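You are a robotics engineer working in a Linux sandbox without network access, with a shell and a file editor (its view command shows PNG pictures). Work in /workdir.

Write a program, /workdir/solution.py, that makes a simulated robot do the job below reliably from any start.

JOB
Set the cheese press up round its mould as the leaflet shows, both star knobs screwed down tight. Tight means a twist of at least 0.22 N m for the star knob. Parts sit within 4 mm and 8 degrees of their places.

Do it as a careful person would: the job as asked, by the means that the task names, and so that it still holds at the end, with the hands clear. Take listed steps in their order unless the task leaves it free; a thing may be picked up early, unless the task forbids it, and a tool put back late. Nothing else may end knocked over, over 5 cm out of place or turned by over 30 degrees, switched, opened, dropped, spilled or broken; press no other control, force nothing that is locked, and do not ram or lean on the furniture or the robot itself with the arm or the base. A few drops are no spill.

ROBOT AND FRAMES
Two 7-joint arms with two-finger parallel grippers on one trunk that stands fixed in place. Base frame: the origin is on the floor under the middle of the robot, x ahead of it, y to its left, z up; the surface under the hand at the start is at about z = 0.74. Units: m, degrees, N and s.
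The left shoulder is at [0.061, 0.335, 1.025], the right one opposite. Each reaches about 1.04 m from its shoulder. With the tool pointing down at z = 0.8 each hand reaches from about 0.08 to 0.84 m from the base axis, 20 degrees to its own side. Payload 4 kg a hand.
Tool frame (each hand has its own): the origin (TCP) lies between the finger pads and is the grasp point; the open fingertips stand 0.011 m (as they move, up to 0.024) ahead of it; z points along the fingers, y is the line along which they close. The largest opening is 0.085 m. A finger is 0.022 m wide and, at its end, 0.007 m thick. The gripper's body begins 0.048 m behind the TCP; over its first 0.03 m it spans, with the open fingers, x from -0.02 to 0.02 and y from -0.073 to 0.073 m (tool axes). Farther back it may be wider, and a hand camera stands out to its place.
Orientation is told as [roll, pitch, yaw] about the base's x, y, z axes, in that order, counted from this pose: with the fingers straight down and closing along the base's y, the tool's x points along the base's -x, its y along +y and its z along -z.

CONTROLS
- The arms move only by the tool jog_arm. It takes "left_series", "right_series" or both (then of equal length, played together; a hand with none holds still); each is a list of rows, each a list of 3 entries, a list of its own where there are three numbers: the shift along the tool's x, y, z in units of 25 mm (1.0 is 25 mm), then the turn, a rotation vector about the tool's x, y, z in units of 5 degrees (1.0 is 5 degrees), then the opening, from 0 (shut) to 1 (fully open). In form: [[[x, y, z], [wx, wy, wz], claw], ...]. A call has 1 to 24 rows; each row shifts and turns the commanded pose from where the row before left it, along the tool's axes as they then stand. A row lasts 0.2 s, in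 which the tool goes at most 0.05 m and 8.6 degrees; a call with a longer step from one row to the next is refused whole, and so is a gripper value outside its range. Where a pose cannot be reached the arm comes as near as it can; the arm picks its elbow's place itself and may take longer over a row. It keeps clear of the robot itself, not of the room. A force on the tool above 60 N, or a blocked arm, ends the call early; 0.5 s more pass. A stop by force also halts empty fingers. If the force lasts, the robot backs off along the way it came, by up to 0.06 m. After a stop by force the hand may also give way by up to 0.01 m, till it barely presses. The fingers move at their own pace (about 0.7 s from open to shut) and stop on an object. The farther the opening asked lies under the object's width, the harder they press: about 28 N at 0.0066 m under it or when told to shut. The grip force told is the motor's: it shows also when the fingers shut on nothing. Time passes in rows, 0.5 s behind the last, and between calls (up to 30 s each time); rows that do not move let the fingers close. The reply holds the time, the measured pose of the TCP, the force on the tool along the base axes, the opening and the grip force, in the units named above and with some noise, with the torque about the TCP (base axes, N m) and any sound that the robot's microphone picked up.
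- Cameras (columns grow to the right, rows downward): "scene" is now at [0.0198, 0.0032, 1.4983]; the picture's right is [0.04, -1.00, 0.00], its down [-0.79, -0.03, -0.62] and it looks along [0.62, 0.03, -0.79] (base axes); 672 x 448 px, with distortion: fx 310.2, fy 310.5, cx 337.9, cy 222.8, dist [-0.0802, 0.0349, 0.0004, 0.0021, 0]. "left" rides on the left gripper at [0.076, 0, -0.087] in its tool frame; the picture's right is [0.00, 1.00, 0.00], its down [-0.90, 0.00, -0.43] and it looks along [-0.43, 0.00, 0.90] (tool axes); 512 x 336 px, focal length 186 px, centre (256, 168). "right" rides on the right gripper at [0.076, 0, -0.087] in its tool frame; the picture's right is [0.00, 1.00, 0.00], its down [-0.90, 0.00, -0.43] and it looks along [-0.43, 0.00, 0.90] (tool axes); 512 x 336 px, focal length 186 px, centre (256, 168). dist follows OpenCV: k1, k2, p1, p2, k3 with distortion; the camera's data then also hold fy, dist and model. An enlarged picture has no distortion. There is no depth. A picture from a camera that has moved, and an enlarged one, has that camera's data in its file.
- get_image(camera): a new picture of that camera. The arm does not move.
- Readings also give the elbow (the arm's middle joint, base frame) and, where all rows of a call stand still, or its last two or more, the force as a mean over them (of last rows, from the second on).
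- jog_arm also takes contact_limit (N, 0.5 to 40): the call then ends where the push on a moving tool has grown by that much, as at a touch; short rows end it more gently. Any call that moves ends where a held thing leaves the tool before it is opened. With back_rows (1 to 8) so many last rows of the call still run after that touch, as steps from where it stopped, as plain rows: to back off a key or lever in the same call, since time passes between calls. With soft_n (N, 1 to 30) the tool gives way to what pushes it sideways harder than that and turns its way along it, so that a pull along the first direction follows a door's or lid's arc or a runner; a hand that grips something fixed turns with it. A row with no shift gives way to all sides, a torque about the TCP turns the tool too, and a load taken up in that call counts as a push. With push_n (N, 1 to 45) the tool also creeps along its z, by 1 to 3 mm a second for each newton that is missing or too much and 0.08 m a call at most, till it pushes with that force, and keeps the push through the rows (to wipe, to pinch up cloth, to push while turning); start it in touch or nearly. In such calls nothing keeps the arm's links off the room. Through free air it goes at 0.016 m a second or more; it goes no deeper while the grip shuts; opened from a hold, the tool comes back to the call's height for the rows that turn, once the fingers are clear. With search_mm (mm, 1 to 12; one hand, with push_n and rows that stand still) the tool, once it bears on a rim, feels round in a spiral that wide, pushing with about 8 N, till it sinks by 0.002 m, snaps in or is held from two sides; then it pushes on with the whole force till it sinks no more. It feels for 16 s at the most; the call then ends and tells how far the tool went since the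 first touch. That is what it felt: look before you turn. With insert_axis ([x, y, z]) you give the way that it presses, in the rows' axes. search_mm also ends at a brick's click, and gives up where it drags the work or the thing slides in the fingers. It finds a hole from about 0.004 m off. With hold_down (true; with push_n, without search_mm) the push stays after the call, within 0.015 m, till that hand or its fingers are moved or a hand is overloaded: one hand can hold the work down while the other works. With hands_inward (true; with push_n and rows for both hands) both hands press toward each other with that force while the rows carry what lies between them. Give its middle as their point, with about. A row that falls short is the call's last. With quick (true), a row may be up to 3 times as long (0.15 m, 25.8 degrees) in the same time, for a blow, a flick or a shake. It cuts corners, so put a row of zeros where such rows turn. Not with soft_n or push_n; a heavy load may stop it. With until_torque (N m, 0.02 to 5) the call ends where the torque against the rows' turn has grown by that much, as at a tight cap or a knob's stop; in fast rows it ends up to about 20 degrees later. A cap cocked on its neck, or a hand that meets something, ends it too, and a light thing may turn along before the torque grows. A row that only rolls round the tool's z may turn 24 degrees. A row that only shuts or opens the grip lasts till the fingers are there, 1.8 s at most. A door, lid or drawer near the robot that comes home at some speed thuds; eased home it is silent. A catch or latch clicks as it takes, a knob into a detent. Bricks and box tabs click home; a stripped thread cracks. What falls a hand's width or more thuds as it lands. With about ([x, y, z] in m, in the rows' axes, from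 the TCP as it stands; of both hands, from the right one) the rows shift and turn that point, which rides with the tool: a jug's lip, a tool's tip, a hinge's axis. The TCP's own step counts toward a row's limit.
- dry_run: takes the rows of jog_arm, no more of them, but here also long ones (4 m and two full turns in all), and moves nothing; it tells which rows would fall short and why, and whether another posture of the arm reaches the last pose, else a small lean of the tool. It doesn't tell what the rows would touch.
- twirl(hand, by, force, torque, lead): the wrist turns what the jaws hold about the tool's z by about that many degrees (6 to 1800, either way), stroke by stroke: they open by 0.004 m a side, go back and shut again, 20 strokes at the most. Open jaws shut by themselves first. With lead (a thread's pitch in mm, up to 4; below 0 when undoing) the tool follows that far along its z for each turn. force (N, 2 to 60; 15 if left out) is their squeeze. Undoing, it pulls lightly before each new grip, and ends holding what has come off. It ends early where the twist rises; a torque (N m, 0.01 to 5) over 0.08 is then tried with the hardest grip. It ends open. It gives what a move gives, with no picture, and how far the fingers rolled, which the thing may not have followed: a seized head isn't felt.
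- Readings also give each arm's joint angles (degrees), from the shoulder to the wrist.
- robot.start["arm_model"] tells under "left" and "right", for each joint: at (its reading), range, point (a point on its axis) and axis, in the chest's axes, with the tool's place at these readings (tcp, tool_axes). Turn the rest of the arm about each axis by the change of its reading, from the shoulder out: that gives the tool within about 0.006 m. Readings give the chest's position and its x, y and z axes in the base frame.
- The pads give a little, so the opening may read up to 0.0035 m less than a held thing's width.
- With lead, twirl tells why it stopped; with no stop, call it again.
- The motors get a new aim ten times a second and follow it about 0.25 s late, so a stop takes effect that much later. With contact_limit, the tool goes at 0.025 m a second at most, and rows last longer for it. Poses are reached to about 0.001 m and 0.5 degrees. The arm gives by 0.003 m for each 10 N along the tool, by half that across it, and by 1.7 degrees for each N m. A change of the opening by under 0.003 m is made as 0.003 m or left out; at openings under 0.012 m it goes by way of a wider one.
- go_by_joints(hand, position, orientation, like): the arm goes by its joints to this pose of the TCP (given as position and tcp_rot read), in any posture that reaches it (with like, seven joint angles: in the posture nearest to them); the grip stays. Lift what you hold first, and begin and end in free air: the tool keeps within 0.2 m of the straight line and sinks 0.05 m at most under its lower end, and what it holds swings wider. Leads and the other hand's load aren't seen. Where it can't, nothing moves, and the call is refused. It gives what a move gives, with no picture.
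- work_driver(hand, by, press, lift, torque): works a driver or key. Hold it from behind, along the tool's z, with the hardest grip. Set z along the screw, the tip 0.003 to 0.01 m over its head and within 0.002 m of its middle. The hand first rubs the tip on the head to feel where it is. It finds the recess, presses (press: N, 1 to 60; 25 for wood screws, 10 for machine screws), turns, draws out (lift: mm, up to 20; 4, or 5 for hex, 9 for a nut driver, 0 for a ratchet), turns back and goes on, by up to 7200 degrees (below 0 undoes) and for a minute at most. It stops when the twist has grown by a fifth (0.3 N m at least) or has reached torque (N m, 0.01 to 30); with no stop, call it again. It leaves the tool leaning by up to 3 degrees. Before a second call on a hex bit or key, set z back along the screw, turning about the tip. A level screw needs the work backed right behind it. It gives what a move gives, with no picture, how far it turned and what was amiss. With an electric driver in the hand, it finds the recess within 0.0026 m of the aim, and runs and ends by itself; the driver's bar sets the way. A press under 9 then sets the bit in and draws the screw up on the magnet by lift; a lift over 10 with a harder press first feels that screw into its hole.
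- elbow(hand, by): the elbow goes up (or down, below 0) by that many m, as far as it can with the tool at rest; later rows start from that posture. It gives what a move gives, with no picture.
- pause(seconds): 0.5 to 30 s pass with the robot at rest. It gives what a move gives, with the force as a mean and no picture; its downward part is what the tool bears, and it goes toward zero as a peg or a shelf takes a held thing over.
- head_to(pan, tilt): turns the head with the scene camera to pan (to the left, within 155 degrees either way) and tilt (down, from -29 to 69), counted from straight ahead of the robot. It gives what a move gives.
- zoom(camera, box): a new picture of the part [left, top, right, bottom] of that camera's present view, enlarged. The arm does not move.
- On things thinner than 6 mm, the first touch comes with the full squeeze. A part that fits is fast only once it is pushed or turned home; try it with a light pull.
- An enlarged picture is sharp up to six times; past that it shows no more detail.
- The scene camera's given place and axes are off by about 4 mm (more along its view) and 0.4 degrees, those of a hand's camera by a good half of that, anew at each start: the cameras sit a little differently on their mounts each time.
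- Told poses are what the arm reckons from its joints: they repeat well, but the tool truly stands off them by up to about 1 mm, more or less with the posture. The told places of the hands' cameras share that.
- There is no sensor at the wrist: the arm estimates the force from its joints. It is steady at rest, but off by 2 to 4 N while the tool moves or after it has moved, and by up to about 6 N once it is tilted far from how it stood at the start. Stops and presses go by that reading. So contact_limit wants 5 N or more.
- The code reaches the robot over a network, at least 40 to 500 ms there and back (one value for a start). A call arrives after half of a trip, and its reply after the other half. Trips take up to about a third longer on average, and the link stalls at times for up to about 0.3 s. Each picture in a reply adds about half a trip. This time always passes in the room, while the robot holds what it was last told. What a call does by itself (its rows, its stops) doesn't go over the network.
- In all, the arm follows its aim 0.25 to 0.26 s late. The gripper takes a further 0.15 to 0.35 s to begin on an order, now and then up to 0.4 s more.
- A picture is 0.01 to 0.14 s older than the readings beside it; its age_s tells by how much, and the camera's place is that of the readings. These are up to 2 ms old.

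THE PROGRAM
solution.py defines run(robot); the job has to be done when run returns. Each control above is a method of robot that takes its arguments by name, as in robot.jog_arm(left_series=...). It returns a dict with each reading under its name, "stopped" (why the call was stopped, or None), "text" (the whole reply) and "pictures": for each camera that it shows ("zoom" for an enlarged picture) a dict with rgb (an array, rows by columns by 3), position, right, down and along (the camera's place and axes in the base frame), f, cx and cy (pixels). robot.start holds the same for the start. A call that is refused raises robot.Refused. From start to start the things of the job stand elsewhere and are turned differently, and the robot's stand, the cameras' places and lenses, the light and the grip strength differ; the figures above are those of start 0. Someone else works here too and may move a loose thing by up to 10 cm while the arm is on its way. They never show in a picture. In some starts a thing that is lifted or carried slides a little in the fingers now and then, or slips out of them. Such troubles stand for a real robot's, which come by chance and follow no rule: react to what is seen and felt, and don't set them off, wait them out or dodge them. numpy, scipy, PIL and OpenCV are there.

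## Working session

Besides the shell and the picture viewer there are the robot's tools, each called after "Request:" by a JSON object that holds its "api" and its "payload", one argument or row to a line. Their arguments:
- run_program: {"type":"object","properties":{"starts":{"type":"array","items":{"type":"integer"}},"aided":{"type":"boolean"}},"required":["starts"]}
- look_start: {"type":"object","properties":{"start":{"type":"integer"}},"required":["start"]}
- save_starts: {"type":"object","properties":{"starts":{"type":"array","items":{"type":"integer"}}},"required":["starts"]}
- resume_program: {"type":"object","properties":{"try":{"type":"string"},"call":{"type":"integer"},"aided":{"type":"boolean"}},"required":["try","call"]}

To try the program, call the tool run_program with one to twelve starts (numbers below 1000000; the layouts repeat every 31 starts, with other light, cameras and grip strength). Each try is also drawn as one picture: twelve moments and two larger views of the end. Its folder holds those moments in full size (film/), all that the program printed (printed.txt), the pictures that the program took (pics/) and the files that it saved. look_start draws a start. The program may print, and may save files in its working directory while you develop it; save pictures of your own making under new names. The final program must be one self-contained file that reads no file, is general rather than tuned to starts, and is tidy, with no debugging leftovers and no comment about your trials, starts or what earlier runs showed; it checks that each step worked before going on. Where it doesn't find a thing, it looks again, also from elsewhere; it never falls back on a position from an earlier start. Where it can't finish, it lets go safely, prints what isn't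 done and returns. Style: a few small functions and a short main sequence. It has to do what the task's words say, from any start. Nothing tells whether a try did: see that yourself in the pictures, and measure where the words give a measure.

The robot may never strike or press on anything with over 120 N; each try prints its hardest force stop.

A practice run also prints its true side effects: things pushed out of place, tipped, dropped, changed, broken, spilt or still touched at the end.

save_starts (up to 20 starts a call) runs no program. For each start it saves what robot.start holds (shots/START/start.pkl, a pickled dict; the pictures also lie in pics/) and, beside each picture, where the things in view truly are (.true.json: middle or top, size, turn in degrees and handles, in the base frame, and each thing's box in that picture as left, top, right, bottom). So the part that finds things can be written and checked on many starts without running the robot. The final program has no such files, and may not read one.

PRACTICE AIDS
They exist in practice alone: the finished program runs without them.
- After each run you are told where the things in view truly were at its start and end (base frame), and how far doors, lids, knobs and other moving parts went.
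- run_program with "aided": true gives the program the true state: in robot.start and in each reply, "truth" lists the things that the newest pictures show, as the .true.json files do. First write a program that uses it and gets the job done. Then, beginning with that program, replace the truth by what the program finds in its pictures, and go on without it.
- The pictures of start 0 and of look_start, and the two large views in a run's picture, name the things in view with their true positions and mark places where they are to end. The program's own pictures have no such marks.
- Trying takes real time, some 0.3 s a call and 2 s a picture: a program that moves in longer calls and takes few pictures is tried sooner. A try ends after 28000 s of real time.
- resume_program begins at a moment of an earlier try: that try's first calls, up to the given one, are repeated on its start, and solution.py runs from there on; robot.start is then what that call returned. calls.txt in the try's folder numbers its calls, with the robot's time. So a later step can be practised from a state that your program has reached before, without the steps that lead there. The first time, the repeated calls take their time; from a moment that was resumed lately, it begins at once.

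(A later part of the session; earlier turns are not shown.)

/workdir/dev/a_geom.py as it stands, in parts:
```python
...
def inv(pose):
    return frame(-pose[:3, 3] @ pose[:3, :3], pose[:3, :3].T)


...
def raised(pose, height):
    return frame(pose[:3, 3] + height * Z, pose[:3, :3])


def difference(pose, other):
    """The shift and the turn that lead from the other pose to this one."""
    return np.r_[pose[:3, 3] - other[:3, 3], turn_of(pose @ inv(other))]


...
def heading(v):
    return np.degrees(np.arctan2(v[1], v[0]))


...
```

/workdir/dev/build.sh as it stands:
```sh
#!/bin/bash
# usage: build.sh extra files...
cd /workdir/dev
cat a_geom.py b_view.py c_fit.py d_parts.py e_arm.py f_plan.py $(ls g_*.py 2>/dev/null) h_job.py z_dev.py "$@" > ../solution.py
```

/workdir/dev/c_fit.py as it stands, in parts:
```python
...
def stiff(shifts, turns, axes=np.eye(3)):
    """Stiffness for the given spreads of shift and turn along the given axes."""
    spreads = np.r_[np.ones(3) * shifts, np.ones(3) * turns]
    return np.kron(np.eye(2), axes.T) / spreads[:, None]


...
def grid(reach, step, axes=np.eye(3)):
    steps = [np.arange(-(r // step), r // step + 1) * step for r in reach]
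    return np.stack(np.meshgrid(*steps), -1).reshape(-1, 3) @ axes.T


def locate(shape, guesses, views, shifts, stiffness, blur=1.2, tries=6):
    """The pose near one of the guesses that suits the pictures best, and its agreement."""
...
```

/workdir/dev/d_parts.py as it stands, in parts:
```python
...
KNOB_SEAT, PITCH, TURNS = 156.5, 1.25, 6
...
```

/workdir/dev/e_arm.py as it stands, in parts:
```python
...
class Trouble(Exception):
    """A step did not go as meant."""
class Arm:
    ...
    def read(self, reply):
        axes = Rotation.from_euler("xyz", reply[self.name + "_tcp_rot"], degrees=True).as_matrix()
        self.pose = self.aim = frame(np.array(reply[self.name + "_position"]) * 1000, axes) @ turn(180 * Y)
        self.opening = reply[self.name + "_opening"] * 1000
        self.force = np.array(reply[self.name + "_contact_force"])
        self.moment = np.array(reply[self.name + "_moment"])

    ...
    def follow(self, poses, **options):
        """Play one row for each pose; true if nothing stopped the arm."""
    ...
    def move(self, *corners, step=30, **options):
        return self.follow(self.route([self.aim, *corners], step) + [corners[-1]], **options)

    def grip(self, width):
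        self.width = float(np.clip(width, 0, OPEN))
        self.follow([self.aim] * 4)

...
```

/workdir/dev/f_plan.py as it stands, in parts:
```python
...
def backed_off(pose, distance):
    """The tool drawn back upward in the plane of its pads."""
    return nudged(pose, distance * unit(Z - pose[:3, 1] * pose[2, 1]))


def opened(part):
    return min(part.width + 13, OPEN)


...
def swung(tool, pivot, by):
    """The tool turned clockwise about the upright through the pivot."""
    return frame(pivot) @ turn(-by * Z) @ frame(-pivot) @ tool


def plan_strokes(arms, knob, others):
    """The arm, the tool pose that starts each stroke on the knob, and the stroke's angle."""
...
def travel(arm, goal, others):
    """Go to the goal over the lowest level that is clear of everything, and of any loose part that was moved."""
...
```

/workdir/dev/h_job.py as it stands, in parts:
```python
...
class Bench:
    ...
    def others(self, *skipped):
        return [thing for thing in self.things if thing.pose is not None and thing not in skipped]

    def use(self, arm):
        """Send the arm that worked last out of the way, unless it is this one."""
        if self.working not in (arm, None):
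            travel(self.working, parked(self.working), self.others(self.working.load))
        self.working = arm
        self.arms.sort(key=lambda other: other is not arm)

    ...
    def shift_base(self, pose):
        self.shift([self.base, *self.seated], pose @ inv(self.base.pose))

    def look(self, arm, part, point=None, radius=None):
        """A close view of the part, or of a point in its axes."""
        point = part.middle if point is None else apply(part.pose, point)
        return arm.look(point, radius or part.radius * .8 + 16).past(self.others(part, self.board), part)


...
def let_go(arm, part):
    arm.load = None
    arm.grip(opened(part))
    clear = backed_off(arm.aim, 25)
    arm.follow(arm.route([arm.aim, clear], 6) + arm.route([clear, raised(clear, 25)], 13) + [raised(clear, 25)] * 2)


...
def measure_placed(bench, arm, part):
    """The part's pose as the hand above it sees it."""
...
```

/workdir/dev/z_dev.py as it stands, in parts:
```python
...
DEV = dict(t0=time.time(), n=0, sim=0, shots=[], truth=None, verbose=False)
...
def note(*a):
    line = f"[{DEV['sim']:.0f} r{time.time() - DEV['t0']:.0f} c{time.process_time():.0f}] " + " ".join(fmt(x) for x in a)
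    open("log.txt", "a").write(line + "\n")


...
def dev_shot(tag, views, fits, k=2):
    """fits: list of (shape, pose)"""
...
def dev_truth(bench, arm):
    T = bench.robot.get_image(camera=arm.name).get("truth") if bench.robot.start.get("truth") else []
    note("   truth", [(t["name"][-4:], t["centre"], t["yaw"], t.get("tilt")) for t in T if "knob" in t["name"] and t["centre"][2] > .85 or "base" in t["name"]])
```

```bash
cd /workdir/dev && cat f_plan.py g_find.py
```

```text
# ---------------------------------------------------------------- planning

def gaps(shape, pose, parts):
    """The room between the shape at that pose and each of the parts near it."""
    found = [99]
    for part in parts:
        into = inv(part.pose) @ pose
        if shape.distance(apply(inv(pose), part.middle)) < part.radius + 20:
            found.append(min(part.shape.distance(apply(into, shape.edges[::2, :3])).min(),
                             shape.distance(apply(inv(into), part.shape.edges[::2, :3])).min()))
    return np.array(found)


def crowding(width, pose, parts):
    room = gaps(gripper(width), pose, parts)
    return np.inf if room.min() < .6 else (np.maximum(1 - room / 10, 0) ** 2).sum() * 2


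def backed_off(pose, distance):
    """The tool drawn back upward in the plane of its pads."""
    return nudged(pose, distance * unit(Z - pose[:3, 1] * pose[2, 1]))


def opened(part):
    return min(part.width + 13, OPEN)


def cheapest(options, extra, bound=np.inf):
    """The (cost, choice) with the lowest cost once the costly extra(choice) is added."""
    best = bound, None
    for cost, choice in sorted(options, key=lambda option: option[0]):
        if cost >= best[0]:
            break
        best = min(best, (cost + extra(choice), choice), key=lambda option: option[0])
    return best


def best_spin(arm, part, pose, spin, grip, rise, others, bound):
    """The cheapest tool pose for this grip on the part at that pose, with room to rise."""
    def extra(tool):
        cost = max(crowding(width, tool, others) for width in (part.width, opened(part)))
        return cost if cost == np.inf else cost + max(crowding(opened(part), backed_off(tool, height), others)
                                                      for height in np.arange(20, rise, 20))

    tools = [pose @ turn(by * Z) @ grip @ frame(-fingertip(part.width) * Z) for by in range(0, 360, spin)]
    return cheapest([(arm.strain(tool) + arm.strain(raised(tool, rise)), tool) for tool in tools], extra, bound)


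def plan_carry(arms, part, seat, rise, others):
    """The arm, the part's pose and the tool poses with which to take the part and to put it on its seat."""
    best = np.inf, None
    for (cost, grip), arm, pose in product(sorted(part.grips, key=lambda g: g[0]), arms, part.twins()):
        cost += max(-arm.side * pose[1, 3], 0) / 100 + .5 * (arm is not arms[0])
        taking, take = best_spin(arm, part, pose, part.spin, grip, 45, others, best[0] - cost)
        if take is not None:
            putting, put = best_spin(arm, part, seat, part.spin, grip, rise, others, best[0] - cost - taking)
            if put is not None:
                best = cost + taking + putting, (arm, pose, take, put)
    note("plan", part.name, best[0], best[1] and (best[1][0].name, angle(best[1][2][:3, 2], -Z), angle(best[1][3][:3, 2], -Z), best[1][0].twist(best[1][2]), best[1][0].twist(best[1][3])))  #DEV
    if best[1] is None:
        raise Trouble(f"no way was found to carry the {part.name}")
    return best[1]


def swung(tool, pivot, by):
    """The tool turned clockwise about the upright through the pivot."""
    return frame(pivot) @ turn(-by * Z) @ frame(-pivot) @ tool


def plan_strokes(arms, knob, others):
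    """The arm, the tool pose that starts each stroke on the knob, and the stroke's angle."""
    pivot, options = knob.pose[:3, 3], []
    for (cost, grip), arm in product(knob.grips, arms):
        first = knob.pose @ grip @ frame(-fingertip(knob.width) * Z)
        tools = [swung(first, pivot, by) for by in range(0, 600, 20)]
        strains = [arm.strain(tool) for tool in tools]
        options += [(cost + 600 / (20 * count) + max(strains[i:i + count + 1]) + .5 * (arm is not arms[0]), (arm, tools[i:i + count + 1]))
                    for i, count in product(range(0, 18, 3), (3, 6, 9, 12))]

    def extra(choice):
        return max(crowding(opened(knob), raised(tool, -PITCH * TURNS), others) for tool in choice[1])

    cost, choice = cheapest(options, extra)
    if choice is None:
        raise Trouble("no way was found to turn the knob")
    arm, tools = choice
    note("strokes", cost, arm.name, angle(tools[0][:3, 2], -Z), arm.twist(tools[0]), 20 * (len(tools) - 1))  #DEV
    return arm, tools[0], 20 * (len(tools) - 1)


def within_reach(arm, pose):
    wrist = apply(pose, -WRIST * Z) - arm.shoulder
    return nudged(pose, -unit(wrist) * max(np.linalg.norm(wrist) - 723, 0))


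def bulk(arm):
    shape = gripper(round(max(arm.width, arm.opening)))
    return shape + arm.load.shape.placed(arm.hold) if arm.load else shape


def rise_clear(arm, others):
    """Draw the hand and its load up out of whatever is round them."""
    height = next((h for h in range(0, 200, 10) if gaps(bulk(arm), raised(arm.aim, h), others).min() > 12), 200)
    if height:
        arm.move(within_reach(arm, raised(arm.aim, height)), step=10)


def travel(arm, goal, others):
    """Go to the goal over the lowest level that is clear of everything, and of any loose part that was moved."""
    shape, ends = bulk(arm), (arm.aim, goal)
    wanted = min(20, *(gaps(shape, end, others).min() - 2 for end in ends))
    lowest = min(end[2, 3] for end in ends)
    if np.linalg.norm((goal - arm.aim)[:2, 3]) > 80:
        lowest = max(lowest, *(BOARD + 72 + end[2, 3] - apply(end, shape.edges[:, :3])[:, 2].min() for end in ends))
    best = -np.inf, None
    for level in np.arange(lowest, 1150, 25):
        corners = [arm.aim, *(raised(end, max(level - end[2, 3], 0)) for end in ends), goal]
        poses = [within_reach(arm, pose) for pose in arm.route(corners, 25)] + [goal]
        room = min(gaps(shape, pose, others).min() for pose in poses)
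        best = max(best, (room, poses), key=lambda option: option[0])
        if room >= wanted:
            break
    if best[0] < wanted: note("    TIGHT travel", best[0], wanted)  #DEV
    if not arm.follow(best[1] + [goal] * 2):
        raise Trouble(f"the {arm.name} arm was stopped on its way")


def viewpoints(arm, part, others, count, apart):
    """Tool poses whose camera sees the part aslant, twisted so far apart from each other."""
    middle, twists = part.middle, []
    outward = unit((middle - arm.shoulder) * (1, 1, 0))
    poses = [hand_pose(middle, lean * np.cross(outward, Z), twist) @ frame(-(part.radius * .7 + back) * Z)
             for lean, twist, back in product((0, 15, 30, 45), range(0, 360, 20), (55, 85, 130))]

    def sight(pose):
        return (pose @ MOUNT)[:3, 3] - middle

    def hindrance(pose):
        ray = middle + np.linspace(.15, 1, 30)[:, None] * sight(pose)
        if gaps(gripper(OPEN), pose, [part, *others]).min() < 18:
            return np.inf
        return sum(5 for other in others if other.distance(ray).min() < 8)

    for _ in range(count):
        options = [(arm.strain(pose) + abs(arm.twist(pose) - arm.twist(arm.pose)) / 200 + np.linalg.norm(sight(pose)) / 40
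                    + angle(pose[:3, 2], -Z) / 50, pose) for pose in poses
                   if 19 < angle(sight(pose), Z) < 55 and all(abs(arm.twist(pose) - twist) > apart for twist in twists)]
        pose = cheapest(options, hindrance)[1]
        if pose is not None:
            twists.append(arm.twist(pose))
            yield pose


# ---------------------------------------------------------------- finding things

def mosaic(robot, camera, lens, f, top):
    """One large view put together from enlarged pieces of the camera's picture, from that slope downward."""
    pieces = [zoom(robot, camera, lens, (x, top + y, 1), .2) for x, y in product((-.55, 0, .55), (.19, .54))]
    size, centre = (int(1.64 * f), int(.73 * f)), np.array([.82, -top]) * f
    total = np.full((*size[::-1], 4), 1e-6, np.float32)
    for piece in pieces:
        weight = np.outer(*(np.bartlett(n) for n in piece["rgb"].shape[:2]))[..., None]
        scale = f / piece["f"]
        shift = centre - .5 - scale * (np.array([piece["cx"], piece["cy"]]) - .5)
        total += cv2.warpAffine(np.dstack([piece["rgb"] * weight, weight]), np.c_[scale * np.eye(2), shift], size)
    picture = dict(pieces[0], rgb=(total[..., :3] / total[..., 3:]).astype(np.uint8), f=f, cx=centre[0], cy=centre[1])
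    return View(picture, camera_pose(picture), faint=.45)


def grey_on_wood(view, guesses, shifts, rim):
    """The shifted guess whose rim, a function of a margin, best parts grey inside from wood outside."""
    red, _, blue = np.moveaxis(np.log(view.rgb.astype(np.float32) + 8), 2, 0)
    warmth = cv2.GaussianBlur(red - blue, (0, 0), 4)
    values = np.array([[sample(warmth, view.project(apply(pose, rim(margin)), shifts)).mean(1) for pose in guesses]
                       for margin in (7, -7)])
    i, j = np.unravel_index((values[0] - values[1]).argmax(), values.shape[1:])
    return nudged(guesses[i], shifts[j]), values[0, i, j] - values[1, i, j]


def polyline(*corners):
    return np.vstack([np.linspace(a, b, 16) for a, b in zip(corners, corners[1:])])


def find_board(view):
    """The board's pose as this view has it, and how clearly it shows."""
    def rim(margin):
        corners = (1, 1), (1, -1), (-1, -1), (-1, 1), (1, 1)
        return polyline(*(((390 + margin) * x, (150 + margin) * y, 10) for x, y in corners))

    guesses = [frame((610, 0, TABLE)) @ turn(yaw * Z) for yaw in range(80, 101)]
    pose, contrast = grey_on_wood(view, guesses, grid((180, 240, 0), 4), rim)
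    return refine(make_board().shape, pose, [view], stiff(3, .3), (5, 4, 3, 2, 2, 1.5)), contrast


def find_leaflet(view, board):
    def rim(margin):
        return polyline(*(((210 + margin) * x, 0, z) for x, z in ((1, 90), (1, -margin), (-1, -margin), (-1, 90))))

    guesses = [board.pose @ frame((0, -190, 0)) @ turn(yaw * Z) @ turn(20 * X) for yaw in range(-10, 11, 2)]
    return grey_on_wood(view, guesses, grid((60, 180, 0), 4), rim)[0]


def tones(view, board):
    """Each pixel's redness, blueness, brightness and busyness against the board's grey."""
    logs = np.log(view.rgb.astype(np.float32) + 8)
    greys = sample(logs, view.project(apply(board.pose, grid((370, 130, 0), 10) + 10 * Z))[:, None])[:, 0]
    r, g, b = np.moveaxis(logs - np.median(greys[greys.min(1) > 2.5], axis=0), 2, 0)
    return np.dstack([r - g, b - g, g, np.abs(g - cv2.GaussianBlur(g, (0, 0), 2))])


def attitudes(part, pose, tilts):
    """The part turned about its middle by each of the tilts, toward every side that it can lean to."""
    upright, bar = frame(apply(pose, part.height / 2 * Z)) @ turn(heading(pose[:3, 0]) * Z), part.spin == 180
    spins = (-2, 0, 2) if bar else {"knob": (0, 20, 40), "spring": (0, 120, 240)}.get(part.name, (0,))
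    poses = []
    for tilt, spin in product(tilts, spins):
        for way in range(0, 360, 360 if tilt % 180 == 0 else 180 if bar else 60 if tilt < 20 else 30):
            leaning = turn(way * Z) @ turn(tilt * X) @ turn(-way * Z)
            poses.append(upright @ (turn(spin * Z) @ leaning if bar else leaning @ turn(spin * Z)) @ frame(-part.height / 2 * Z))
    return poses


def set_down(part, pose, view, board):
    """The pose moved along the line of sight until the part is down on the board or the table."""
    points = apply(pose, part.shape.edges[:, :3])
    under = np.where(board.distance(points * (1, 1, 0) + (BOARD - 1) * Z) < 0, BOARD, TABLE)
    sight = apply(pose, part.height / 2 * Z) - view.pose[:3, 3]
    return nudged(pose, sight * (under - points[:, 2]).max() / sight[2])


def likely_places(part, view, board, known, step):
    """The places on the table whose colour may be the part's and that no known part takes up, with their likeness."""
    places = apply(board.pose, grid((550, 255, 0), step) + (0, -30, 10 + min(part.height / 2, 20)))
    spots = view.project(places)[:, None]
    free = np.ones(view.rgb.shape[:2], np.uint8)
    for other in known:
        corners = view.project(apply(other.pose, other.shape.edges[:, :3])).clip(-9999, 9999)
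        cv2.fillConvexPoly(free, cv2.convexHull(corners.astype(np.int32)), 0)
    likeness = sample(free, spots)[:, 0].astype(float)
    if part.name in TONES:
        spread = min(part.width, 28) / 4 * view.scale(view.on_level(view.centre, BOARD))
        seen = sample(cv2.GaussianBlur(tones(view, board), (0, 0), spread), spots)[:, 0]
        likeness *= np.exp(-(((seen - TONES[part.name]) / (.2, .25, .65, .13)) ** 2).sum(1))
    return places[likeness > .12], likeness[likeness > .12]


def sighting(part, view, board, known):
    """The (score, pose) of the best likeness of the part in this view."""
    step, bar = max(2, part.radius / 20), part.spin == 180
    places, likeness = likely_places(part, view, board, known, step)
    found = [(0, None)]
    if len(places):
        anchor = frame(view.on_level(view.centre, BOARD), board.pose[:3, :3])
        shifts = (places - anchor[:3, 3]) * (1, 1, 0)
        guesses = [anchor @ turn(yaw * Z) for yaw in (range(-90, 90, 5) if bar else (0, 20, 40))]
        values = matches(part.shape, guesses, [view], shifts, step * .8)
        for i, tilt in product(peaks(values.max(0) + .12 * likeness, shifts, min(part.radius, 30), 4), part.tilts):
            guess = nudged(guesses[values[:, i].argmax()], shifts[i])
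            poses = [set_down(part, pose, view, board) for pose in attitudes(part, guess, [tilt])]
            near = grid((75 if bar else 10, 12, 0), 1.5, guess[:3, :3])
            pose, score = locate(part.shape, poses, [view], near, stiff((9, 9, 2), 3), 1.5, 2)
            found.append((score - tilt / 600 + .3 * likeness[i] + values[:, i].max(), pose))
    return max(found, key=lambda option: option[0])
```

```bash
cd /workdir/dev && cat h_job.py
```

```text
# ---------------------------------------------------------------- the bench

@dataclass
class Step:
    """The part goes at x along the host, z above the base's underside, through a mouth at that height."""
    part: Part
    host: Part
    x: float
    z: float
    mouth: float

    def seat(self, base):
        x, y, _ = apply(self.host.pose, self.x * X)
        return frame((x, y, base.pose[2, 3] + self.z)) @ turn(heading(base.pose[:3, 0]) * Z)


class Bench:
    """The robot and all that it knows of the things on the table."""

    def __init__(self, robot):
        self.robot = robot
        self.arms = [Arm(robot, "left", 1), Arm(robot, "right", -1)]
        self.board, self.leaflet, self.base = make_board(), make_leaflet(), make_base()
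        base, tray, mould, follower = self.base, make_tray(), make_mould(), make_follower()
        pale, rods = make_bar("pale bar", 14, 4.37), (ROD_X, -ROD_X)
        self.steps = [Step(tray, base, 0, 20, 25),
                      Step(mould, tray, 0, 24.8, 28.5),
                      Step(follower, mould, 0, 54.3, 74.8),
                      Step(make_pusher(), follower, 0, 62.5, 86.3),
                      Step(pale, base, 0, 96.5, ROD_TOP),
                      *(Step(make_cup(), base, x, 110.5, ROD_TOP) for x in rods),
                      *(Step(make_spring(), base, x, 114.5, ROD_TOP) for x in rods),
                      Step(make_pin(), pale, 0, 100.5, 110.5),
                      Step(make_bar("dark bar", 12, 5), base, 0, 144.5, ROD_TOP),
                      *(Step(make_knob(), base, x, KNOB_SEAT + PITCH * TURNS, ROD_TOP) for x in rods)]
        self.things = [self.board, self.leaflet, base, *(step.part for step in self.steps)]
        self.seated, self.working, self.head_fix = [], None, np.eye(4)

    def others(self, *skipped):
        return [thing for thing in self.things if thing.pose is not None and thing not in skipped]

    def use(self, arm):
        """Send the arm that worked last out of the way, unless it is this one."""
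        if self.working not in (arm, None):
            travel(self.working, parked(self.working), self.others(self.working.load))
        self.working = arm
        self.arms.sort(key=lambda other: other is not arm)

    def shift(self, things, change):
        for thing in things:
            thing.pose = change @ thing.pose

    def shift_base(self, pose):
        self.shift([self.base, *self.seated], pose @ inv(self.base.pose))

    def look(self, arm, part, point=None, radius=None):
        """A close view of the part, or of a point in its axes."""
        point = part.middle if point is None else apply(part.pose, point)
        return arm.look(point, radius or part.radius * .8 + 16).past(self.others(part, self.board), part)


def parked(arm):
    return hand_pose((300, 600 * arm.side, 1050), (0, 0, 0), -60 * arm.side)


def level(pose, z):
    return frame((*pose[:2, 3], z)) @ turn(heading(pose[:3, 0]) * Z)


# ---------------------------------------------------------------- looking

def overview(bench):
    """What the head sees, with both arms out of its way."""
    bench.use(None)
    view = mosaic(bench.robot, "scene", bench.robot.start["pictures"]["scene"], 1100, -.32)
    view.pose = bench.head_fix @ view.pose
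    return view


def side_view(bench, arm):
    """What this hand sees from high over its end of the board."""
    bench.use(arm)
    over = apply(bench.board.pose, (330 * arm.side, 40, 330))
    travel(arm, within_reach(arm, hand_pose(over, (0, 0, 0), 90 * arm.side)), bench.others())
    view = mosaic(bench.robot, arm.name, arm.lens, 550, -.66)
    view.pose = arm.pose @ arm.mount
    return view


def survey(bench, view):
    """Find the base and every loose part."""
    pose = sighting(bench.base, view, bench.board, [bench.leaflet])[1]
    if bench.base.pose is None:
        bench.base.pose = level(pose, BOARD)
    elif np.linalg.norm(difference(pose, bench.base.pose)[[0, 1, 5]]) > 8:
        bench.shift_base(level(pose, BOARD))
    known = [bench.leaflet, *bench.seated]
    for name in TONES:
        parts, poses = [part for part in bench.things if part.name == name and part not in bench.seated], []
        for part in parts:
            score, part.pose = sighting(part, view, bench.board, known)
            note("  survey", name, score, None if part.pose is None else (part.middle, angle(part.pose[:3, 2], Z)))  #DEV
            if part.pose is not None:
                known.append(part)
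                poses.append(part.pose)
        for part, pose in zip_longest(parts, sorted(poses, key=lambda pose: -pose[1, 3])):
            part.pose = pose
    dev_shot("survey", [view], [(thing.shape, thing.pose) for thing in bench.others()], 1)  #DEV


def look_from_the_sides(bench, part):
    known = [bench.leaflet, *bench.seated]
    views = [side_view(bench, arm) for arm in list(bench.arms)]
    score, part.pose = max((sighting(part, view, bench.board, known) for view in views), key=lambda option: option[0])
    note("  sides", part.name, score, None if part.pose is None else part.middle)  #DEV
    dev_shot("sides", views, [] if part.pose is None else [(part.shape, part.pose)], 1)  #DEV


def bedded(pose):
    """The pose set exactly flat on the table, the board or the board's rests, if it nearly is."""
    for z in (TABLE, BOARD, BOARD + 8):
        if abs(pose[2, 3] - z) < 2.5 and angle(pose[:3, 2], Z) < 2.5:
            return level(pose, z)
    return pose


def inspect(bench, part):
    """Measure a part from close by, from two sides."""
    if part.pose is None:
        raise Trouble(f"the {part.name} is not to be seen")
    arm = min(bench.arms, key=lambda arm: np.linalg.norm(part.middle - arm.shoulder) - 60 * (arm is bench.working))
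    bench.use(arm)
    views = []
    for pose in viewpoints(arm, part, bench.others(part), 2, 75):
        travel(arm, pose, bench.others())
        views.append(bench.look(arm, part, radius=part.radius * .8 + 22))
    fits = [locate(part.shape, attitudes(part, part.pose, [tilt]), views, grid((15, 12, 9), 1.5), stiff(10, 8), 1.5, 3)
            for tilt in part.tilts]
    note("  tilts", [(round(float(angle(p[:3, 2], Z))), round(float(s), 2)) for p, s in fits])  #DEV
    pose = max(fits, key=lambda fit: fit[1])[0]
    spins = {"knob": range(0, 60, 12), "spring": range(0, 360, 30)}.get(part.name, [0])
    pose, score = locate(part.shape, [pose @ turn(spin * Z) for spin in spins], views, grid((2, 2, 3), .7), stiff(10, (10, 10, 5)), .8)
    note("inspect", part.name, score, len(views), pose[:3, 3], angle(pose[:3, 2], Z), apply(pose, part.height / 2 * Z) - part.middle)  #DEV
    dev_shot("see " + part.name, views, [(part.shape, pose)])  #DEV
    if score < .28:
        raise Trouble(f"the {part.name} is not where it was seen")
    return bedded(pose)


def get_ready(bench):
    """Bring the arms into their working posture, find everything, and square the head's view with the hands'."""
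    for arm in bench.arms:
        calibrated = arm.calibrate()
        arm.move(raised(arm.aim, max(1080 - arm.aim[2, 3], 0)))
        arm.call("go_by_joints", hand=arm.name, position=[.3, .6 * arm.side, 1.05], orientation=[0, 0, 90 * arm.side],
                 like=[-40, 35, -35, 95, 20, 60, 90])
        calibrated or arm.calibrate()
    bench.robot.head_to(pan=0, tilt=50)
    view = overview(bench)
    seen, contrast = find_board(view)
    bench.board.pose = level(seen, TABLE)
    bench.head_fix = bench.board.pose @ inv(seen)
    view.pose = bench.head_fix @ view.pose
    bench.leaflet.pose = find_leaflet(view, bench.board)
    note("board", contrast, bench.board.pose[:3, 3], heading(bench.board.pose[:3, 0]), bench.leaflet.pose[:3, 3])  #DEV
    survey(bench, view)
    change = level(inspect(bench, bench.base), BOARD) @ inv(bench.base.pose)
    bench.shift(bench.others(), change)
    bench.head_fix = change @ bench.head_fix


# ---------------------------------------------------------------- carrying

def take(bench, arm, part, tool):
    bench.use(arm)
    arm.width = opened(part)
    travel(arm, backed_off(tool, 35), bench.others())
    view = bench.look(arm, part)
    pose, score = locate(part.shape, [part.pose], [view], grid((3, 3, 0), .7), stiff(1, .5))
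    note("check", part.name, score, difference(pose, part.pose))  #DEV
    dev_shot("check " + part.name, [view], [(part.shape, pose)])  #DEV
    if score < .2:
        raise Trouble(f"the {part.name} is no longer there")
    if not arm.move(tool, step=5, contact_limit=8):
        raise Trouble(f"the fingers met something beside the {part.name}")
    arm.grip(part.width - 8)
    note("grip", part.name, arm.opening, arm.force, difference(arm.pose, tool))  #DEV
    if not max(part.width - 4, 1.2) < arm.opening < part.width + 5:
        raise Trouble(f"the fingers missed the {part.name}")
    arm.load, arm.hold, arm.source = part, inv(tool) @ part.pose, tool
    rise_clear(arm, bench.others(part))


def measure_load(arm):
    """Find how the part sits between the fingers."""
    part, pinch = arm.load, frame((fingertip(arm.load.width) - 7) * Z)
    part.pose = arm.pose @ arm.hold
    spots = [(part.middle, part.radius + 9)]
    if part.spin == 180:
        spots = [(apply(part.pose, (x, 0, 10)), 32) for x in (0, 80 * np.sign(arm.hold[0, 0]))]
    views = [arm.look(*spot) for spot in spots]
    tool = views[0].tool
    shape, axes = part.shape.placed(inv(pinch) @ arm.hold), tool[:3, :3]
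    droops, play, spreads = ((0,), 0, ((1, .1, .5), (.7, 2, .7))) if part.name != "tray" else ((-2, 0, 2, 4), 2, (3, 3))
    fits = []
    for swings, reach in ((0, -3, 3), (4, play, 6)), ((0, -4, 4, -8, 8, -13, 13), (10, play, 12)):
        guesses = [tool @ pinch @ turn((x, y, 0)) for x, y in product(droops, swings)]
        fits.append(locate(shape, guesses, views, grid(reach, .7, axes), stiff(*spreads, axes), .8, 8))
        if fits[-1][1] > .48:
            break
    pose, score = max(fits, key=lambda fit: fit[1])
    note("held", part.name, score, len(fits), difference(inv(tool @ pinch) @ pose, np.eye(4)), arm.opening)  #DEV
    dev_shot("held " + part.name, views, [(shape, pose)])  #DEV
    if score < .25:
        raise Trouble(f"the {part.name} has shifted in the fingers")
    arm.hold = inv(tool) @ pose @ inv(pinch) @ arm.hold
    part.pose = tool @ arm.hold


def measure_host(bench, arm, step):
    """Find the place that the held part is to go to."""
    host, is_base = step.host, step.host is bench.base
    spots = [((0, 0, 20), 110) if is_base else ((0, 0, min(host.height, 20)), max(1.3 * step.part.radius, 36))]
    if step.mouth == ROD_TOP:
        near = ROD_X * np.sign(apply(inv(host.pose) @ arm.pose, 76 * X)[0])
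        spots.append(((step.x or near, 0, ROD_TOP - 10), 26))
    views = [bench.look(arm, host, *spot) for spot in spots]
    pose, score = locate(host.shape, [host.pose], views, grid((7, 7, 0), .6), stiff((5, 5, .02), (.01, .01, 1 if is_base else .01)))
    note("host", host.name, score, difference(pose, host.pose), apply(inv(bench.base.pose), pose[:3, 3]))  #DEV
    dev_shot("host " + host.name, views, [(host.shape, pose)])  #DEV
    if score < .25:
        raise Trouble(f"the {host.name} is not where it was")
    if is_base:
        bench.shift_base(pose)
    host.pose = pose


def aimed(arm, tool, seat):
    """The tool pose near this one that puts the load exactly on the seat."""
    held = tool @ arm.hold
    tool = turn(unit(np.cross(held[:3, 2], seat[:3, 2])) * angle(held[:3, 2], seat[:3, 2])) @ tool
    if arm.load.spin == 180:
        tool = turn(((heading(seat[:3, 0]) - heading((tool @ arm.hold)[:3, 0]) + 90) % 180 - 90) * Z) @ tool
    return nudged(tool, seat[:3, 3] - (tool @ arm.hold)[:3, 3])


def lower(arm, goal, mouth):
    """Lower the load through a mouth that lies so far above the goal; gives the height where it was stopped."""
    arm.move(raised(goal, mouth + 20), raised(goal, mouth + 4), step=12)
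    note("above", difference(arm.pose, raised(goal, mouth + 4)))  #DEV
    heights = [mouth + 3]
    while heights[-1] > 0:
        heights.append(heights[-1] - (1 if heights[-1] > mouth - 6 else 1.3 if heights[-1] < 12 else 4))
    f0 = arm.force  #DEV
    arm.follow([raised(goal, height) for height in heights], contact_limit=6)
    note("lowered", difference(arm.pose, goal), f0, arm.force, arm.moment)  #DEV
    return arm.pose[2, 3] - goal[2, 3]


def feel_in(arm, goal):
    """Feel round for the opening that the load stands on; gives the height that is left."""
    arm.follow([arm.aim] * 2, push_n=6, search_mm=4, insert_axis=(-arm.pose[2, :3]).tolist())
    note("felt", difference(arm.pose, goal), arm.force, arm.moment)  #DEV
    return arm.pose[2, 3] - goal[2, 3]


def put(bench, arm, step, tool):
    part, mouth = step.part, step.mouth - step.z
    hover = raised(tool, mouth + 28)
    if step.mouth == ROD_TOP:
        hover = nudged(hover, -35 * X if part.spin == 180 else -15 * unit(tool[:3, 0] * (1, 1, 0)))
    for attempt in range(3):
        travel(arm, hover, bench.others(part))
        measure_load(arm)
        measure_host(bench, arm, step)
        goal = aimed(arm, tool, step.seat(bench.base))
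        if lower(arm, goal, mouth) < 2.5 or attempt and feel_in(arm, goal) < 2.5:
            return
        rise_clear(arm, bench.others(part))
    raise Trouble(f"the {part.name} does not go in")


def let_go(arm, part):
    arm.load = None
    arm.grip(opened(part))
    clear = backed_off(arm.aim, 25)
    arm.follow(arm.route([arm.aim, clear], 6) + arm.route([clear, raised(clear, 25)], 13) + [raised(clear, 25)] * 2)


def put_back(bench, arm):
    """Set the load down where it was taken from."""
    part = arm.load
    rise_clear(arm, bench.others(part))
    travel(arm, raised(arm.source, 35), bench.others(part))
    arm.move(arm.source, step=3, contact_limit=6)
    part.pose = arm.pose @ arm.hold
    let_go(arm, part)


def measure_placed(bench, arm, part):
    """The part's pose as the hand above it sees it."""
    view = bench.look(arm, part)
    pose, score = locate(part.shape, [part.pose], [view], grid((4, 4, 7 if part.name.startswith("spring") else 2), .8), stiff(2, 2))
    note("placed", part.name, score, difference(pose, part.pose), apply(inv(bench.base.pose), pose[:3, 3]), angle(pose[:3, 2], Z))  #DEV
    dev_shot("placed " + part.name, [view], [(part.shape, pose)])  #DEV
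    return pose if score > .25 else None


def in_place(bench, step, pose):
    """The pale bar tips down under the first cup or spring, so these may sit low."""
    offset = pose[:3, 3] - step.seat(bench.base)[:3, 3]
    return np.linalg.norm(offset[:2]) < 3.5 and -9 < offset[2] < 2.5 and angle(pose[:3, 2], Z) < 7


def fit_part(bench, step):
    """One attempt to bring the part to its place."""
    part = step.part
    pose = part.pose = inspect(bench, part)
    if not in_place(bench, step, pose):
        rise = step.mouth - step.z + 30
        arm, part.pose, taking, putting = plan_carry(bench.arms, part, step.seat(bench.base), rise, bench.others(part))
        take(bench, arm, part, taking)
        put(bench, arm, step, putting)
        part.pose = arm.pose @ arm.hold
        let_go(arm, part)
        pose = measure_placed(bench, arm, part)
        if pose is None or not in_place(bench, step, pose):
            pose = inspect(bench, part)
        if not in_place(bench, step, pose):
            raise Trouble(f"the {part.name} does not sit right")
    part.pose = level(pose, bench.base.pose[2, 3] + step.z)
    bench.seated.append(part)


def free_hand(bench):
    """Let go of whatever the working hand holds, and draw it clear."""
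    arm = bench.working
    if arm and arm.load:
        put_back(bench, arm)
    elif arm:
        arm.grip(max(arm.opening, arm.width) + 8)
        rise_clear(arm, bench.others())


def find_again(bench, step, attempt):
    """After a trouble, work out where the part may be now."""
    part, arm, seat = step.part, bench.working, step.seat(bench.base)
    over_seat = arm and not arm.load and np.linalg.norm((arm.pose - seat)[:2, 3]) < 50
    free_hand(bench)
    if over_seat and attempt % 2 == 0:
        part.pose = seat
    else:
        survey(bench, overview(bench))
        if part.pose is None or attempt in (2, 4):
            look_from_the_sides(bench, part)


def assemble(bench, step):
    for attempt in range(6):
        try:
            return fit_part(bench, step)
        except Trouble as trouble:
            print(f"{trouble}; looking again")
            note("TROUBLE", trouble)  #DEV
            find_again(bench, step, attempt)
    raise Trouble(f"the {step.part.name} could not be put in its place")


# ---------------------------------------------------------------- screwing down

class Strokes:
    """Turns a knob about its rod, taking a new grip at the end of each stroke."""

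    def __init__(self, arm, knob, first, arc):
        self.arm, self.knob, self.first, self.arc = arm, knob, first, arc
        self.pivot, self.angle, self.total = knob.pose[:3, 3].copy(), 0, 0

    def pose(self, angle):
        return raised(swung(self.first, self.pivot, angle), -PITCH * min(self.total / 360, TURNS))

    def swing_to(self, angle, step, **options):
        angles = np.linspace(self.angle, angle, 1 + int(np.ceil(abs(angle - self.angle) / step)))
        done = self.arm.follow([self.pose(a) for a in angles], **options)
        self.angle = angle + (0 if done else (heading((self.pose(angle) @ inv(self.arm.pose))[:3, 0]) + 90) % 360 - 90) * 1
        return done

    def regrip(self):
        """Open, go back by whole lobes, and grip again; this also takes all twist off the knob."""
        self.arm.grip(opened(self.knob))
        self.swing_to(self.angle - 60 * ((self.angle + 10) // 60), 8)
        self.arm.grip(self.knob.width - 8)

    def turn(self, by, step, torque):
        """Turn the knob on, within the present stroke; false if the twist grew by that torque."""
        before = self.angle
        done = self.swing_to(min(before + by, max(self.arc, before + 20)), step, until_torque=torque)
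        self.total += self.angle - before
        note("  turned", done, self.angle - before, self.total, difference(self.arm.pose, self.pose(self.angle))[:3], self.arm.force, self.arm.moment, self.arm.opening)  #DEV
        return done


def screw_down(bench, knob):
    arm, first, arc = plan_strokes(bench.arms, knob, bench.others(knob))
    bench.use(arm)
    arm.width = opened(knob)
    travel(arm, backed_off(first, 30), bench.others())
    if not arm.move(first, step=5, contact_limit=8):
        raise Trouble("the fingers met something beside the knob")
    strokes, free, stops = Strokes(arm, knob, first, arc), 360 * TURNS - 45, 0
    while stops < 2 and strokes.total < free + 400:
        strokes.regrip()
        before = strokes.total
        if strokes.total < free - 5:
            done = strokes.turn(free - strokes.total, 8, .45)
        else:
            done = strokes.turn(25, 2.5, .3)
            dev_truth(bench, arm)  #DEV
        stops = 0 if done else 1 if strokes.total > before + 12 else stops + 1
    let_go(arm, knob)
    knob.pose = raised(swung(knob.pose, strokes.pivot, strokes.total), -PITCH * min(strokes.total / 360, TURNS))
    pose = measure_placed(bench, arm, knob)
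    if stops < 2:
        raise Trouble("the knob does not tighten")
```

```bash
cd /workdir/dev && cat z_dev.py y_aided.py x1.py x2.py u.py vm.py st.sh
```

```text
import pickle, time  #DEV
DEV = dict(t0=time.time(), n=0, sim=0, shots=[], truth=None, verbose=False)
np.set_printoptions(precision=2, suppress=True, linewidth=170)


def fmt(x):
    if isinstance(x, (float, np.floating)): return f"{x:.2f}"
    if isinstance(x, tuple): return "(" + " ".join(fmt(y) for y in x) + ")"
    return str(x)


def note(*a):
    line = f"[{DEV['sim']:.0f} r{time.time() - DEV['t0']:.0f} c{time.process_time():.0f}] " + " ".join(fmt(x) for x in a)
    open("log.txt", "a").write(line + "\n")


def dev_call(arm, control, arguments, reply):
    DEV["sim"] = reply["time_s"]
    extra = [l for l in reply["text"].split("\n") if "sound" in l or "crack" in l or "thud" in l or "click" in l]
    if extra: note("  SOUND", extra)
    if reply["stopped"]: note("  STOP", arm.name, control, reply["stopped"][:95], arm.pose[:3, 3], arm.force)
    elif DEV["verbose"]: note("  ", arm.name, control, arm.pose[:3, 3], arm.force, arm.moment, arm.opening)


def dev_shot(tag, views, fits, k=2):
    """fits: list of (shape, pose)"""
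    for view in views:
        im = cv2.resize(view.rgb, None, fx=k, fy=k, interpolation=cv2.INTER_CUBIC)
        for (shape, pose), col in zip(fits, [(0, 255, 0), (255, 0, 255), (0, 255, 255), (255, 255, 0)] * 9):
            for u in view.outline(shape, pose)[1]:
                cv2.circle(im, tuple(np.round((u + .5) * k - .5).astype(int).tolist()), 1, col, -1)
        DEV["n"] += 1
        cv2.imwrite(f"v{DEV['n']:03d}_{tag.replace(' ', '_')}.jpg", im[:, :, ::-1], [cv2.IMWRITE_JPEG_QUALITY, 88])
        with open("views.pkl", "ab") as f:
            pickle.dump(dict(n=DEV["n"], tag=tag, png=cv2.imencode(".png", view.rgb)[1], f=view.f, cx=view.centre[0] + .5, cy=view.centre[1] + .5,
                             pose=view.pose, tool=getattr(view, "tool", None), fits=[p for _, p in fits], opening=getattr(view, "opening", None)), f)


def dev_truth(bench, arm):
    T = bench.robot.get_image(camera=arm.name).get("truth") if bench.robot.start.get("truth") else []
    note("   truth", [(t["name"][-4:], t["centre"], t["yaw"], t.get("tilt")) for t in T if "knob" in t["name"] and t["centre"][2] > .85 or "base" in t["name"]])


NAMES = {"base": "cheese press base", "tray": "whey tray", "mould": "filled cheese mould", "follower": "blue follower disc", "pusher block": "pusher block",
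         "pale bar": "pale pressure bar", "pin": "red gauge pin", "spring cup": "spring cup", "spring": "steel spring", "dark bar": "dark top bar",
         "knob": "star knob", "board": "grey parts board", "leaflet": "cheese press leaflet"}


def truth_survey(bench, truth):
    truth = sorted(truth, key=lambda t: -t["centre"][1])
    for part in bench.things:
        t = next((t for t in truth if t["name"] == NAMES[part.name]), None)
        if t is None and part.name == "leaflet":
            part.pose = bench.board.pose @ frame((0, -185, 0)) @ turn(20 * X); continue
        truth.remove(t)
        yaw = t["yaw"] + 180 if part.spin == 180 or part.name == "leaflet" else t["yaw"]
        c = np.array(t["centre"]) * 1000
        part.pose = frame((c[0], c[1], c[2] - t["size"][2] * 500)) @ turn(yaw * Z)
        if part.name == "leaflet":
            part.pose = part.pose @ frame((0, 96, 0)) @ turn(20 * X)


def state(bench):
    return dict(poses=[None if t.pose is None else t.pose.tolist() for t in bench.things], seated=[bench.things.index(p) for p in bench.seated],
                arms=[dict(mount=a.mount.tolist(), width=a.width, off=a.lens_offset.tolist(), lens={k: float(a.lens[k]) for k in ("f", "cx", "cy")},
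                           load=a.load and bench.things.index(a.load), hold=None if a.hold is None else a.hold.tolist()) for a in sorted(bench.arms, key=lambda a: a.name)],
                working=bench.working and bench.working.name, sim=DEV["sim"], head_fix=bench.head_fix.tolist(),
                scene={k: float(bench.robot.start["pictures"]["scene"][k]) for k in ("f", "cx", "cy")})


class Counted:
    """Counts calls so that a saved state knows where to resume."""
    def __init__(self, robot, first=0):
        self.robot, self.start, self.Refused, self.n, self.last_move = robot, robot.start, robot.Refused, first, first
    def __getattr__(self, name):
        def call(**k):
            self.n += 1
            if name not in ("zoom", "get_image", "dry_run"): self.last_move = self.n
            return getattr(self.robot, name)(**k)
        return call


def save_state(bench, tag):
    open("states.txt", "a").write(repr(dict(state(bench), tag=tag, call=bench.robot.last_move)) + "\n")


def resumed(robot, st):
    robot = Counted(robot, st.get("call", 0))
    pics = {n: dict(a["lens"], rgb=np.zeros((336, 512, 3), np.uint8), right=X, down=Y, along=Z, position=Z) for n, a in zip(("left", "right"), st["arms"])}
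    pics["scene"] = dict(st.get("scene") or {}, rgb=np.zeros((448, 672, 3), np.uint8))
    robot.start = dict(robot.start, pictures=pics)
    bench = Bench(robot)
    for t, p in zip(bench.things, st["poses"]): t.pose = None if p is None else np.array(p)
    bench.seated = [bench.things[i] for i in st["seated"]]
    for arm, a in zip(bench.arms, st["arms"]):
        arm.mount, arm.width, arm.lens_offset = np.array(a["mount"]), a["width"], np.array(a["off"])
        arm.load = a["load"] and bench.things[a["load"]]; arm.hold = None if a["hold"] is None else np.array(a["hold"])
    bench.working = next((a for a in bench.arms if a.name == st["working"]), None)
    bench.head_fix = np.array(st["head_fix"])
    return bench


def aided_bench(robot):
    robot = Counted(robot)
    bench = Bench(robot)
    for arm in bench.arms: arm.calibrate(); unfold(arm)
    T = robot.get_image(camera="scene")["truth"]
    T = list(T) + [t for t in robot.start["truth"] if not any(u["name"] == t["name"] and np.allclose(u["centre"], t["centre"], atol=.005) for u in T)]
    truth_survey(bench, T)
    return bench


def run(robot):
    bench = Bench(Counted(robot))
    try:
        get_ready(bench)
        save_state(bench, "ready")
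        for step in bench.steps:
            assemble(bench, step)
            save_state(bench, step.part.name)
        for step in bench.steps[-2:]:
            screw_down(bench, step.part)
            save_state(bench, "tight")
    except Trouble as trouble:
        print("Not done:", trouble)
        note("FAILED", trouble)
    free_hand(bench)
    bench.use(None)
    print("real", time.time() - DEV["t0"], "cpu", time.process_time())


def roll(arm, by, per=24, **options):
    n = int(np.ceil(abs(by) / per))
    rows = [[[0, 0, 0], [0, 0, by / n / 5], arm.width / OPEN]] * n
    aim = arm.aim
    for i in range(0, n, 24):
        r = arm.call("jog_arm", **{arm.name + "_series": rows[i:i + 24]}, **options)
        extra = [l for l in r["text"].split("\n") if not l.startswith(("left_", "right_", "chest", "head", "time_s"))]
        if extra: note("   TEXT", extra)
        if r["stopped"]: return False
    arm.aim = aim @ turn(by * Z)
    return True


def run(robot):
    bench = resumed(robot, STATE)
    arm = bench.working
    arm.load = None
    axis = arm.pose.copy()
    def tell(tag):
        T = bench.robot.get_image(camera="left")["truth"]
        note(tag, "roll", -heading(arm.pose[:3, 0]), "M", arm.moment, "F", arm.force, arm.pose[:3, 3], arm.opening, [(t["centre"], t["yaw"]) for t in T if "knob" in t["name"] and t["centre"][2] > .8 or "base" in t["name"]])
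        return T
    arm.width = 45
    note([t for t in tell("start") if "knob" in t["name"]])
    arm.grip(25); tell("gripped")
    roll(arm, 168); tell("near")
    arm.follow([arm.aim] * 3, push_n=25); tell("pushed")
    for limit in (.3, .3, .3, .5, .5, 1, 1):
        roll(arm, 48, 2, until_torque=limit, push_n=25); T = tell(f"limit {limit}")
    note([t for t in T if "knob" in t["name"]])
"""offline header: exec(open('/workdir/dev/u.py').read())"""
import glob,os,sys,json
sys.path.insert(0,'/workdir/dev')
from mont import mont
for _f in ['a_geom.py','b_view.py','c_fit.py','d_parts.py','e_arm.py','f_plan.py']+sorted(os.path.basename(x) for x in glob.glob('/workdir/dev/g_*.py'))+['h_job.py','z_dev.py','y_aided.py']:
    exec(compile(open('/workdir/dev/'+_f).read(),_f,'exec'))
def note(*a): print(*[fmt(x) for x in a])
def dev_shot(*a): pass
def load(run):
    p=sorted(glob.glob('/workdir/runs/'+run+'*'))[0]; out={}
    with open(p+'/views.pkl','rb') as f:
        while True:
            try: d=pickle.load(f)
            except EOFError: break
            out[d['n']]=d
    return out
def mk(d,pose=None):
    v=View(dict(d,rgb=cv2.imdecode(d['png'],1)),d['pose'] if pose is None else pose,[] if d['opening'] is None else [fingers(round(d['opening'])).placed(d['tool'])]); v.tool=d['tool']; return v
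def draw(v,shape,pose,col=(0,255,0),k=2,im=None):
    if im is None: im=cv2.resize(v.rgb,None,fx=k,fy=k,interpolation=cv2.INTER_CUBIC)
    for u in v.outline(shape,pose)[1]: cv2.circle(im,tuple(np.round((u+.5)*k-.5).astype(int).tolist()),1,col,-1)
    return im
"""vm.py run first last cols width : montage of the run's overlay pictures"""
import sys,glob,cv2,os
sys.path.insert(0,'/workdir/dev')
from mont import mont
run=sorted(glob.glob('/workdir/runs/'+sys.argv[1]+'*'))[0]
F=sorted(glob.glob(run+'/v*.jpg'))
sel=[]
for a in sys.argv[2].split(','):
    if a[0].isdigit():
        lo,_,hi=a.partition('-'); sel+=[f for f in F if int(lo)<=int(os.path.basename(f)[1:4])<=int(hi or lo)]
    else: sel+=[f for f in F if a in os.path.basename(f)]
mont([cv2.imread(f)[:,:,::-1] for f in sel],'/tmp/m.png',int(sys.argv[3]) if len(sys.argv)>3 else 3,int(sys.argv[4]) if len(sys.argv)>4 else 512,[os.path.basename(f)[:-4] for f in sel])
#!/bin/bash
# st.sh run line : write dev/state.py with that saved state
f=$(ls -d /workdir/runs/$1*|head -1)/states.txt
echo "STATE = $(sed -n ${2}p $f)" > /workdir/dev/state.py
python3 -c "exec(open('/workdir/dev/state.py').read()); print('$f',STATE.get('tag'),'call',STATE.get('call'),'sim',STATE['sim'])"
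```

```bash
cd /workdir/dev && python3 - <<'EOF'
s=open('h_job.py').read()
i=s.index('# ---------------------------------------------------------------- screwing down')
s=s[:i]+'''# ---------------------------------------------------------------- screwing down

class Strokes:
    """Turns a knob about its rod, taking a new grip for each stroke."""

    def __init__(self, arm, knob, first, arc):
        self.arm, self.knob, self.first, self.arc = arm, knob, first, arc
        self.pivot, self.angle, self.total = knob.pose[:3, 3].copy(), 0, 0

    def pose(self, angle):
        return raised(swung(self.first, self.pivot, angle), -PITCH * min(self.total / 360, TURNS))

    def swing_to(self, angle, step, **options):
        angles = np.linspace(self.angle, angle, 1 + int(np.ceil(abs(angle - self.angle) / step)))
        done, halfway = self.arm.follow([self.pose(a) for a in angles], **options), angles.mean()
        self.angle = angle if done else halfway - heading((self.arm.pose @ inv(self.pose(halfway)))[:3, 0])
        return done

    def turn(self, by, step, torque):
        """Go back by whole lobes, grip, turn the knob on and let go; false if the twist grew by that torque."""
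        self.swing_to(self.angle - 60 * ((self.angle + 10) // 60), 8)
        self.arm.grip(self.knob.width - 8)
        if not -4 < self.arm.opening - self.knob.width < 5:
            raise Trouble("the fingers missed the knob")
        before = self.angle
        done = self.swing_to(min(before + by, max(self.arc, before + 20)), step, until_torque=torque)
        self.total += self.angle - before
        note("  turned", done, self.angle - before, self.total, difference(self.arm.pose, self.pose(self.angle))[:3], self.arm.force, self.arm.moment, self.arm.opening)  #DEV
        self.arm.grip(opened(self.knob))
        return done


def follow_base(bench, arm, pivot):
    """Find the base anew; gives the angle by which it has turned clockwise about the pivot."""
    base = bench.base
    views, guesses = [bench.look(arm, base, (0, 0, 20), 110)], [swung(base.pose, pivot, by) for by in range(-2, 21, 2)]
    pose, score = locate(base.shape, guesses, views, grid((5, 5, 0), .8), stiff((5, 5, .02), (.01, .01, 1)))
    note("  base", score, difference(pose, base.pose))  #DEV
    dev_shot("base", views, [(base.shape, pose)])  #DEV
    if score < .25:
        return 0
    turned = -difference(pose, base.pose)[5]
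    bench.shift_base(pose)
    return turned


def screw_down(bench, knob):
    arm, first, arc = plan_strokes(bench.arms, knob, bench.others(knob))
    bench.use(arm)
    arm.width = opened(knob)
    travel(arm, backed_off(first, 30), bench.others())
    dev_truth(bench, arm)  #DEV
    if not arm.move(first, step=5, contact_limit=8):
        raise Trouble("the fingers met something beside the knob")
    strokes, free, stops = Strokes(arm, knob, first, arc), 360 * TURNS - 45, 0
    while strokes.total < free - 5 and strokes.turn(free - strokes.total, 8, .45):
        dev_truth(bench, arm)  #DEV
    while stops < 2 and strokes.total < free + 400:
        before = strokes.total
        done = strokes.turn(25, 2.5, .3)
        dev_truth(bench, arm)  #DEV
        dragged = follow_base(bench, arm, strokes.pivot) > 4
        stops = 2 if dragged else 0 if done else 1 if strokes.total > before + 12 else stops + 1
    let_go(arm, knob)
    knob.pose = raised(swung(knob.pose, strokes.pivot, strokes.total), -PITCH * min(strokes.total / 360, TURNS))
    pose = measure_placed(bench, arm, knob)
    if stops < 2:
        raise Trouble("the knob does not tighten")
'''
open('h_job.py','w').write(s)
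EOF
./build.sh y_aided.py x1.py && cd .. && python3 -c "import solution" && echo ok
```

```text
ok
```

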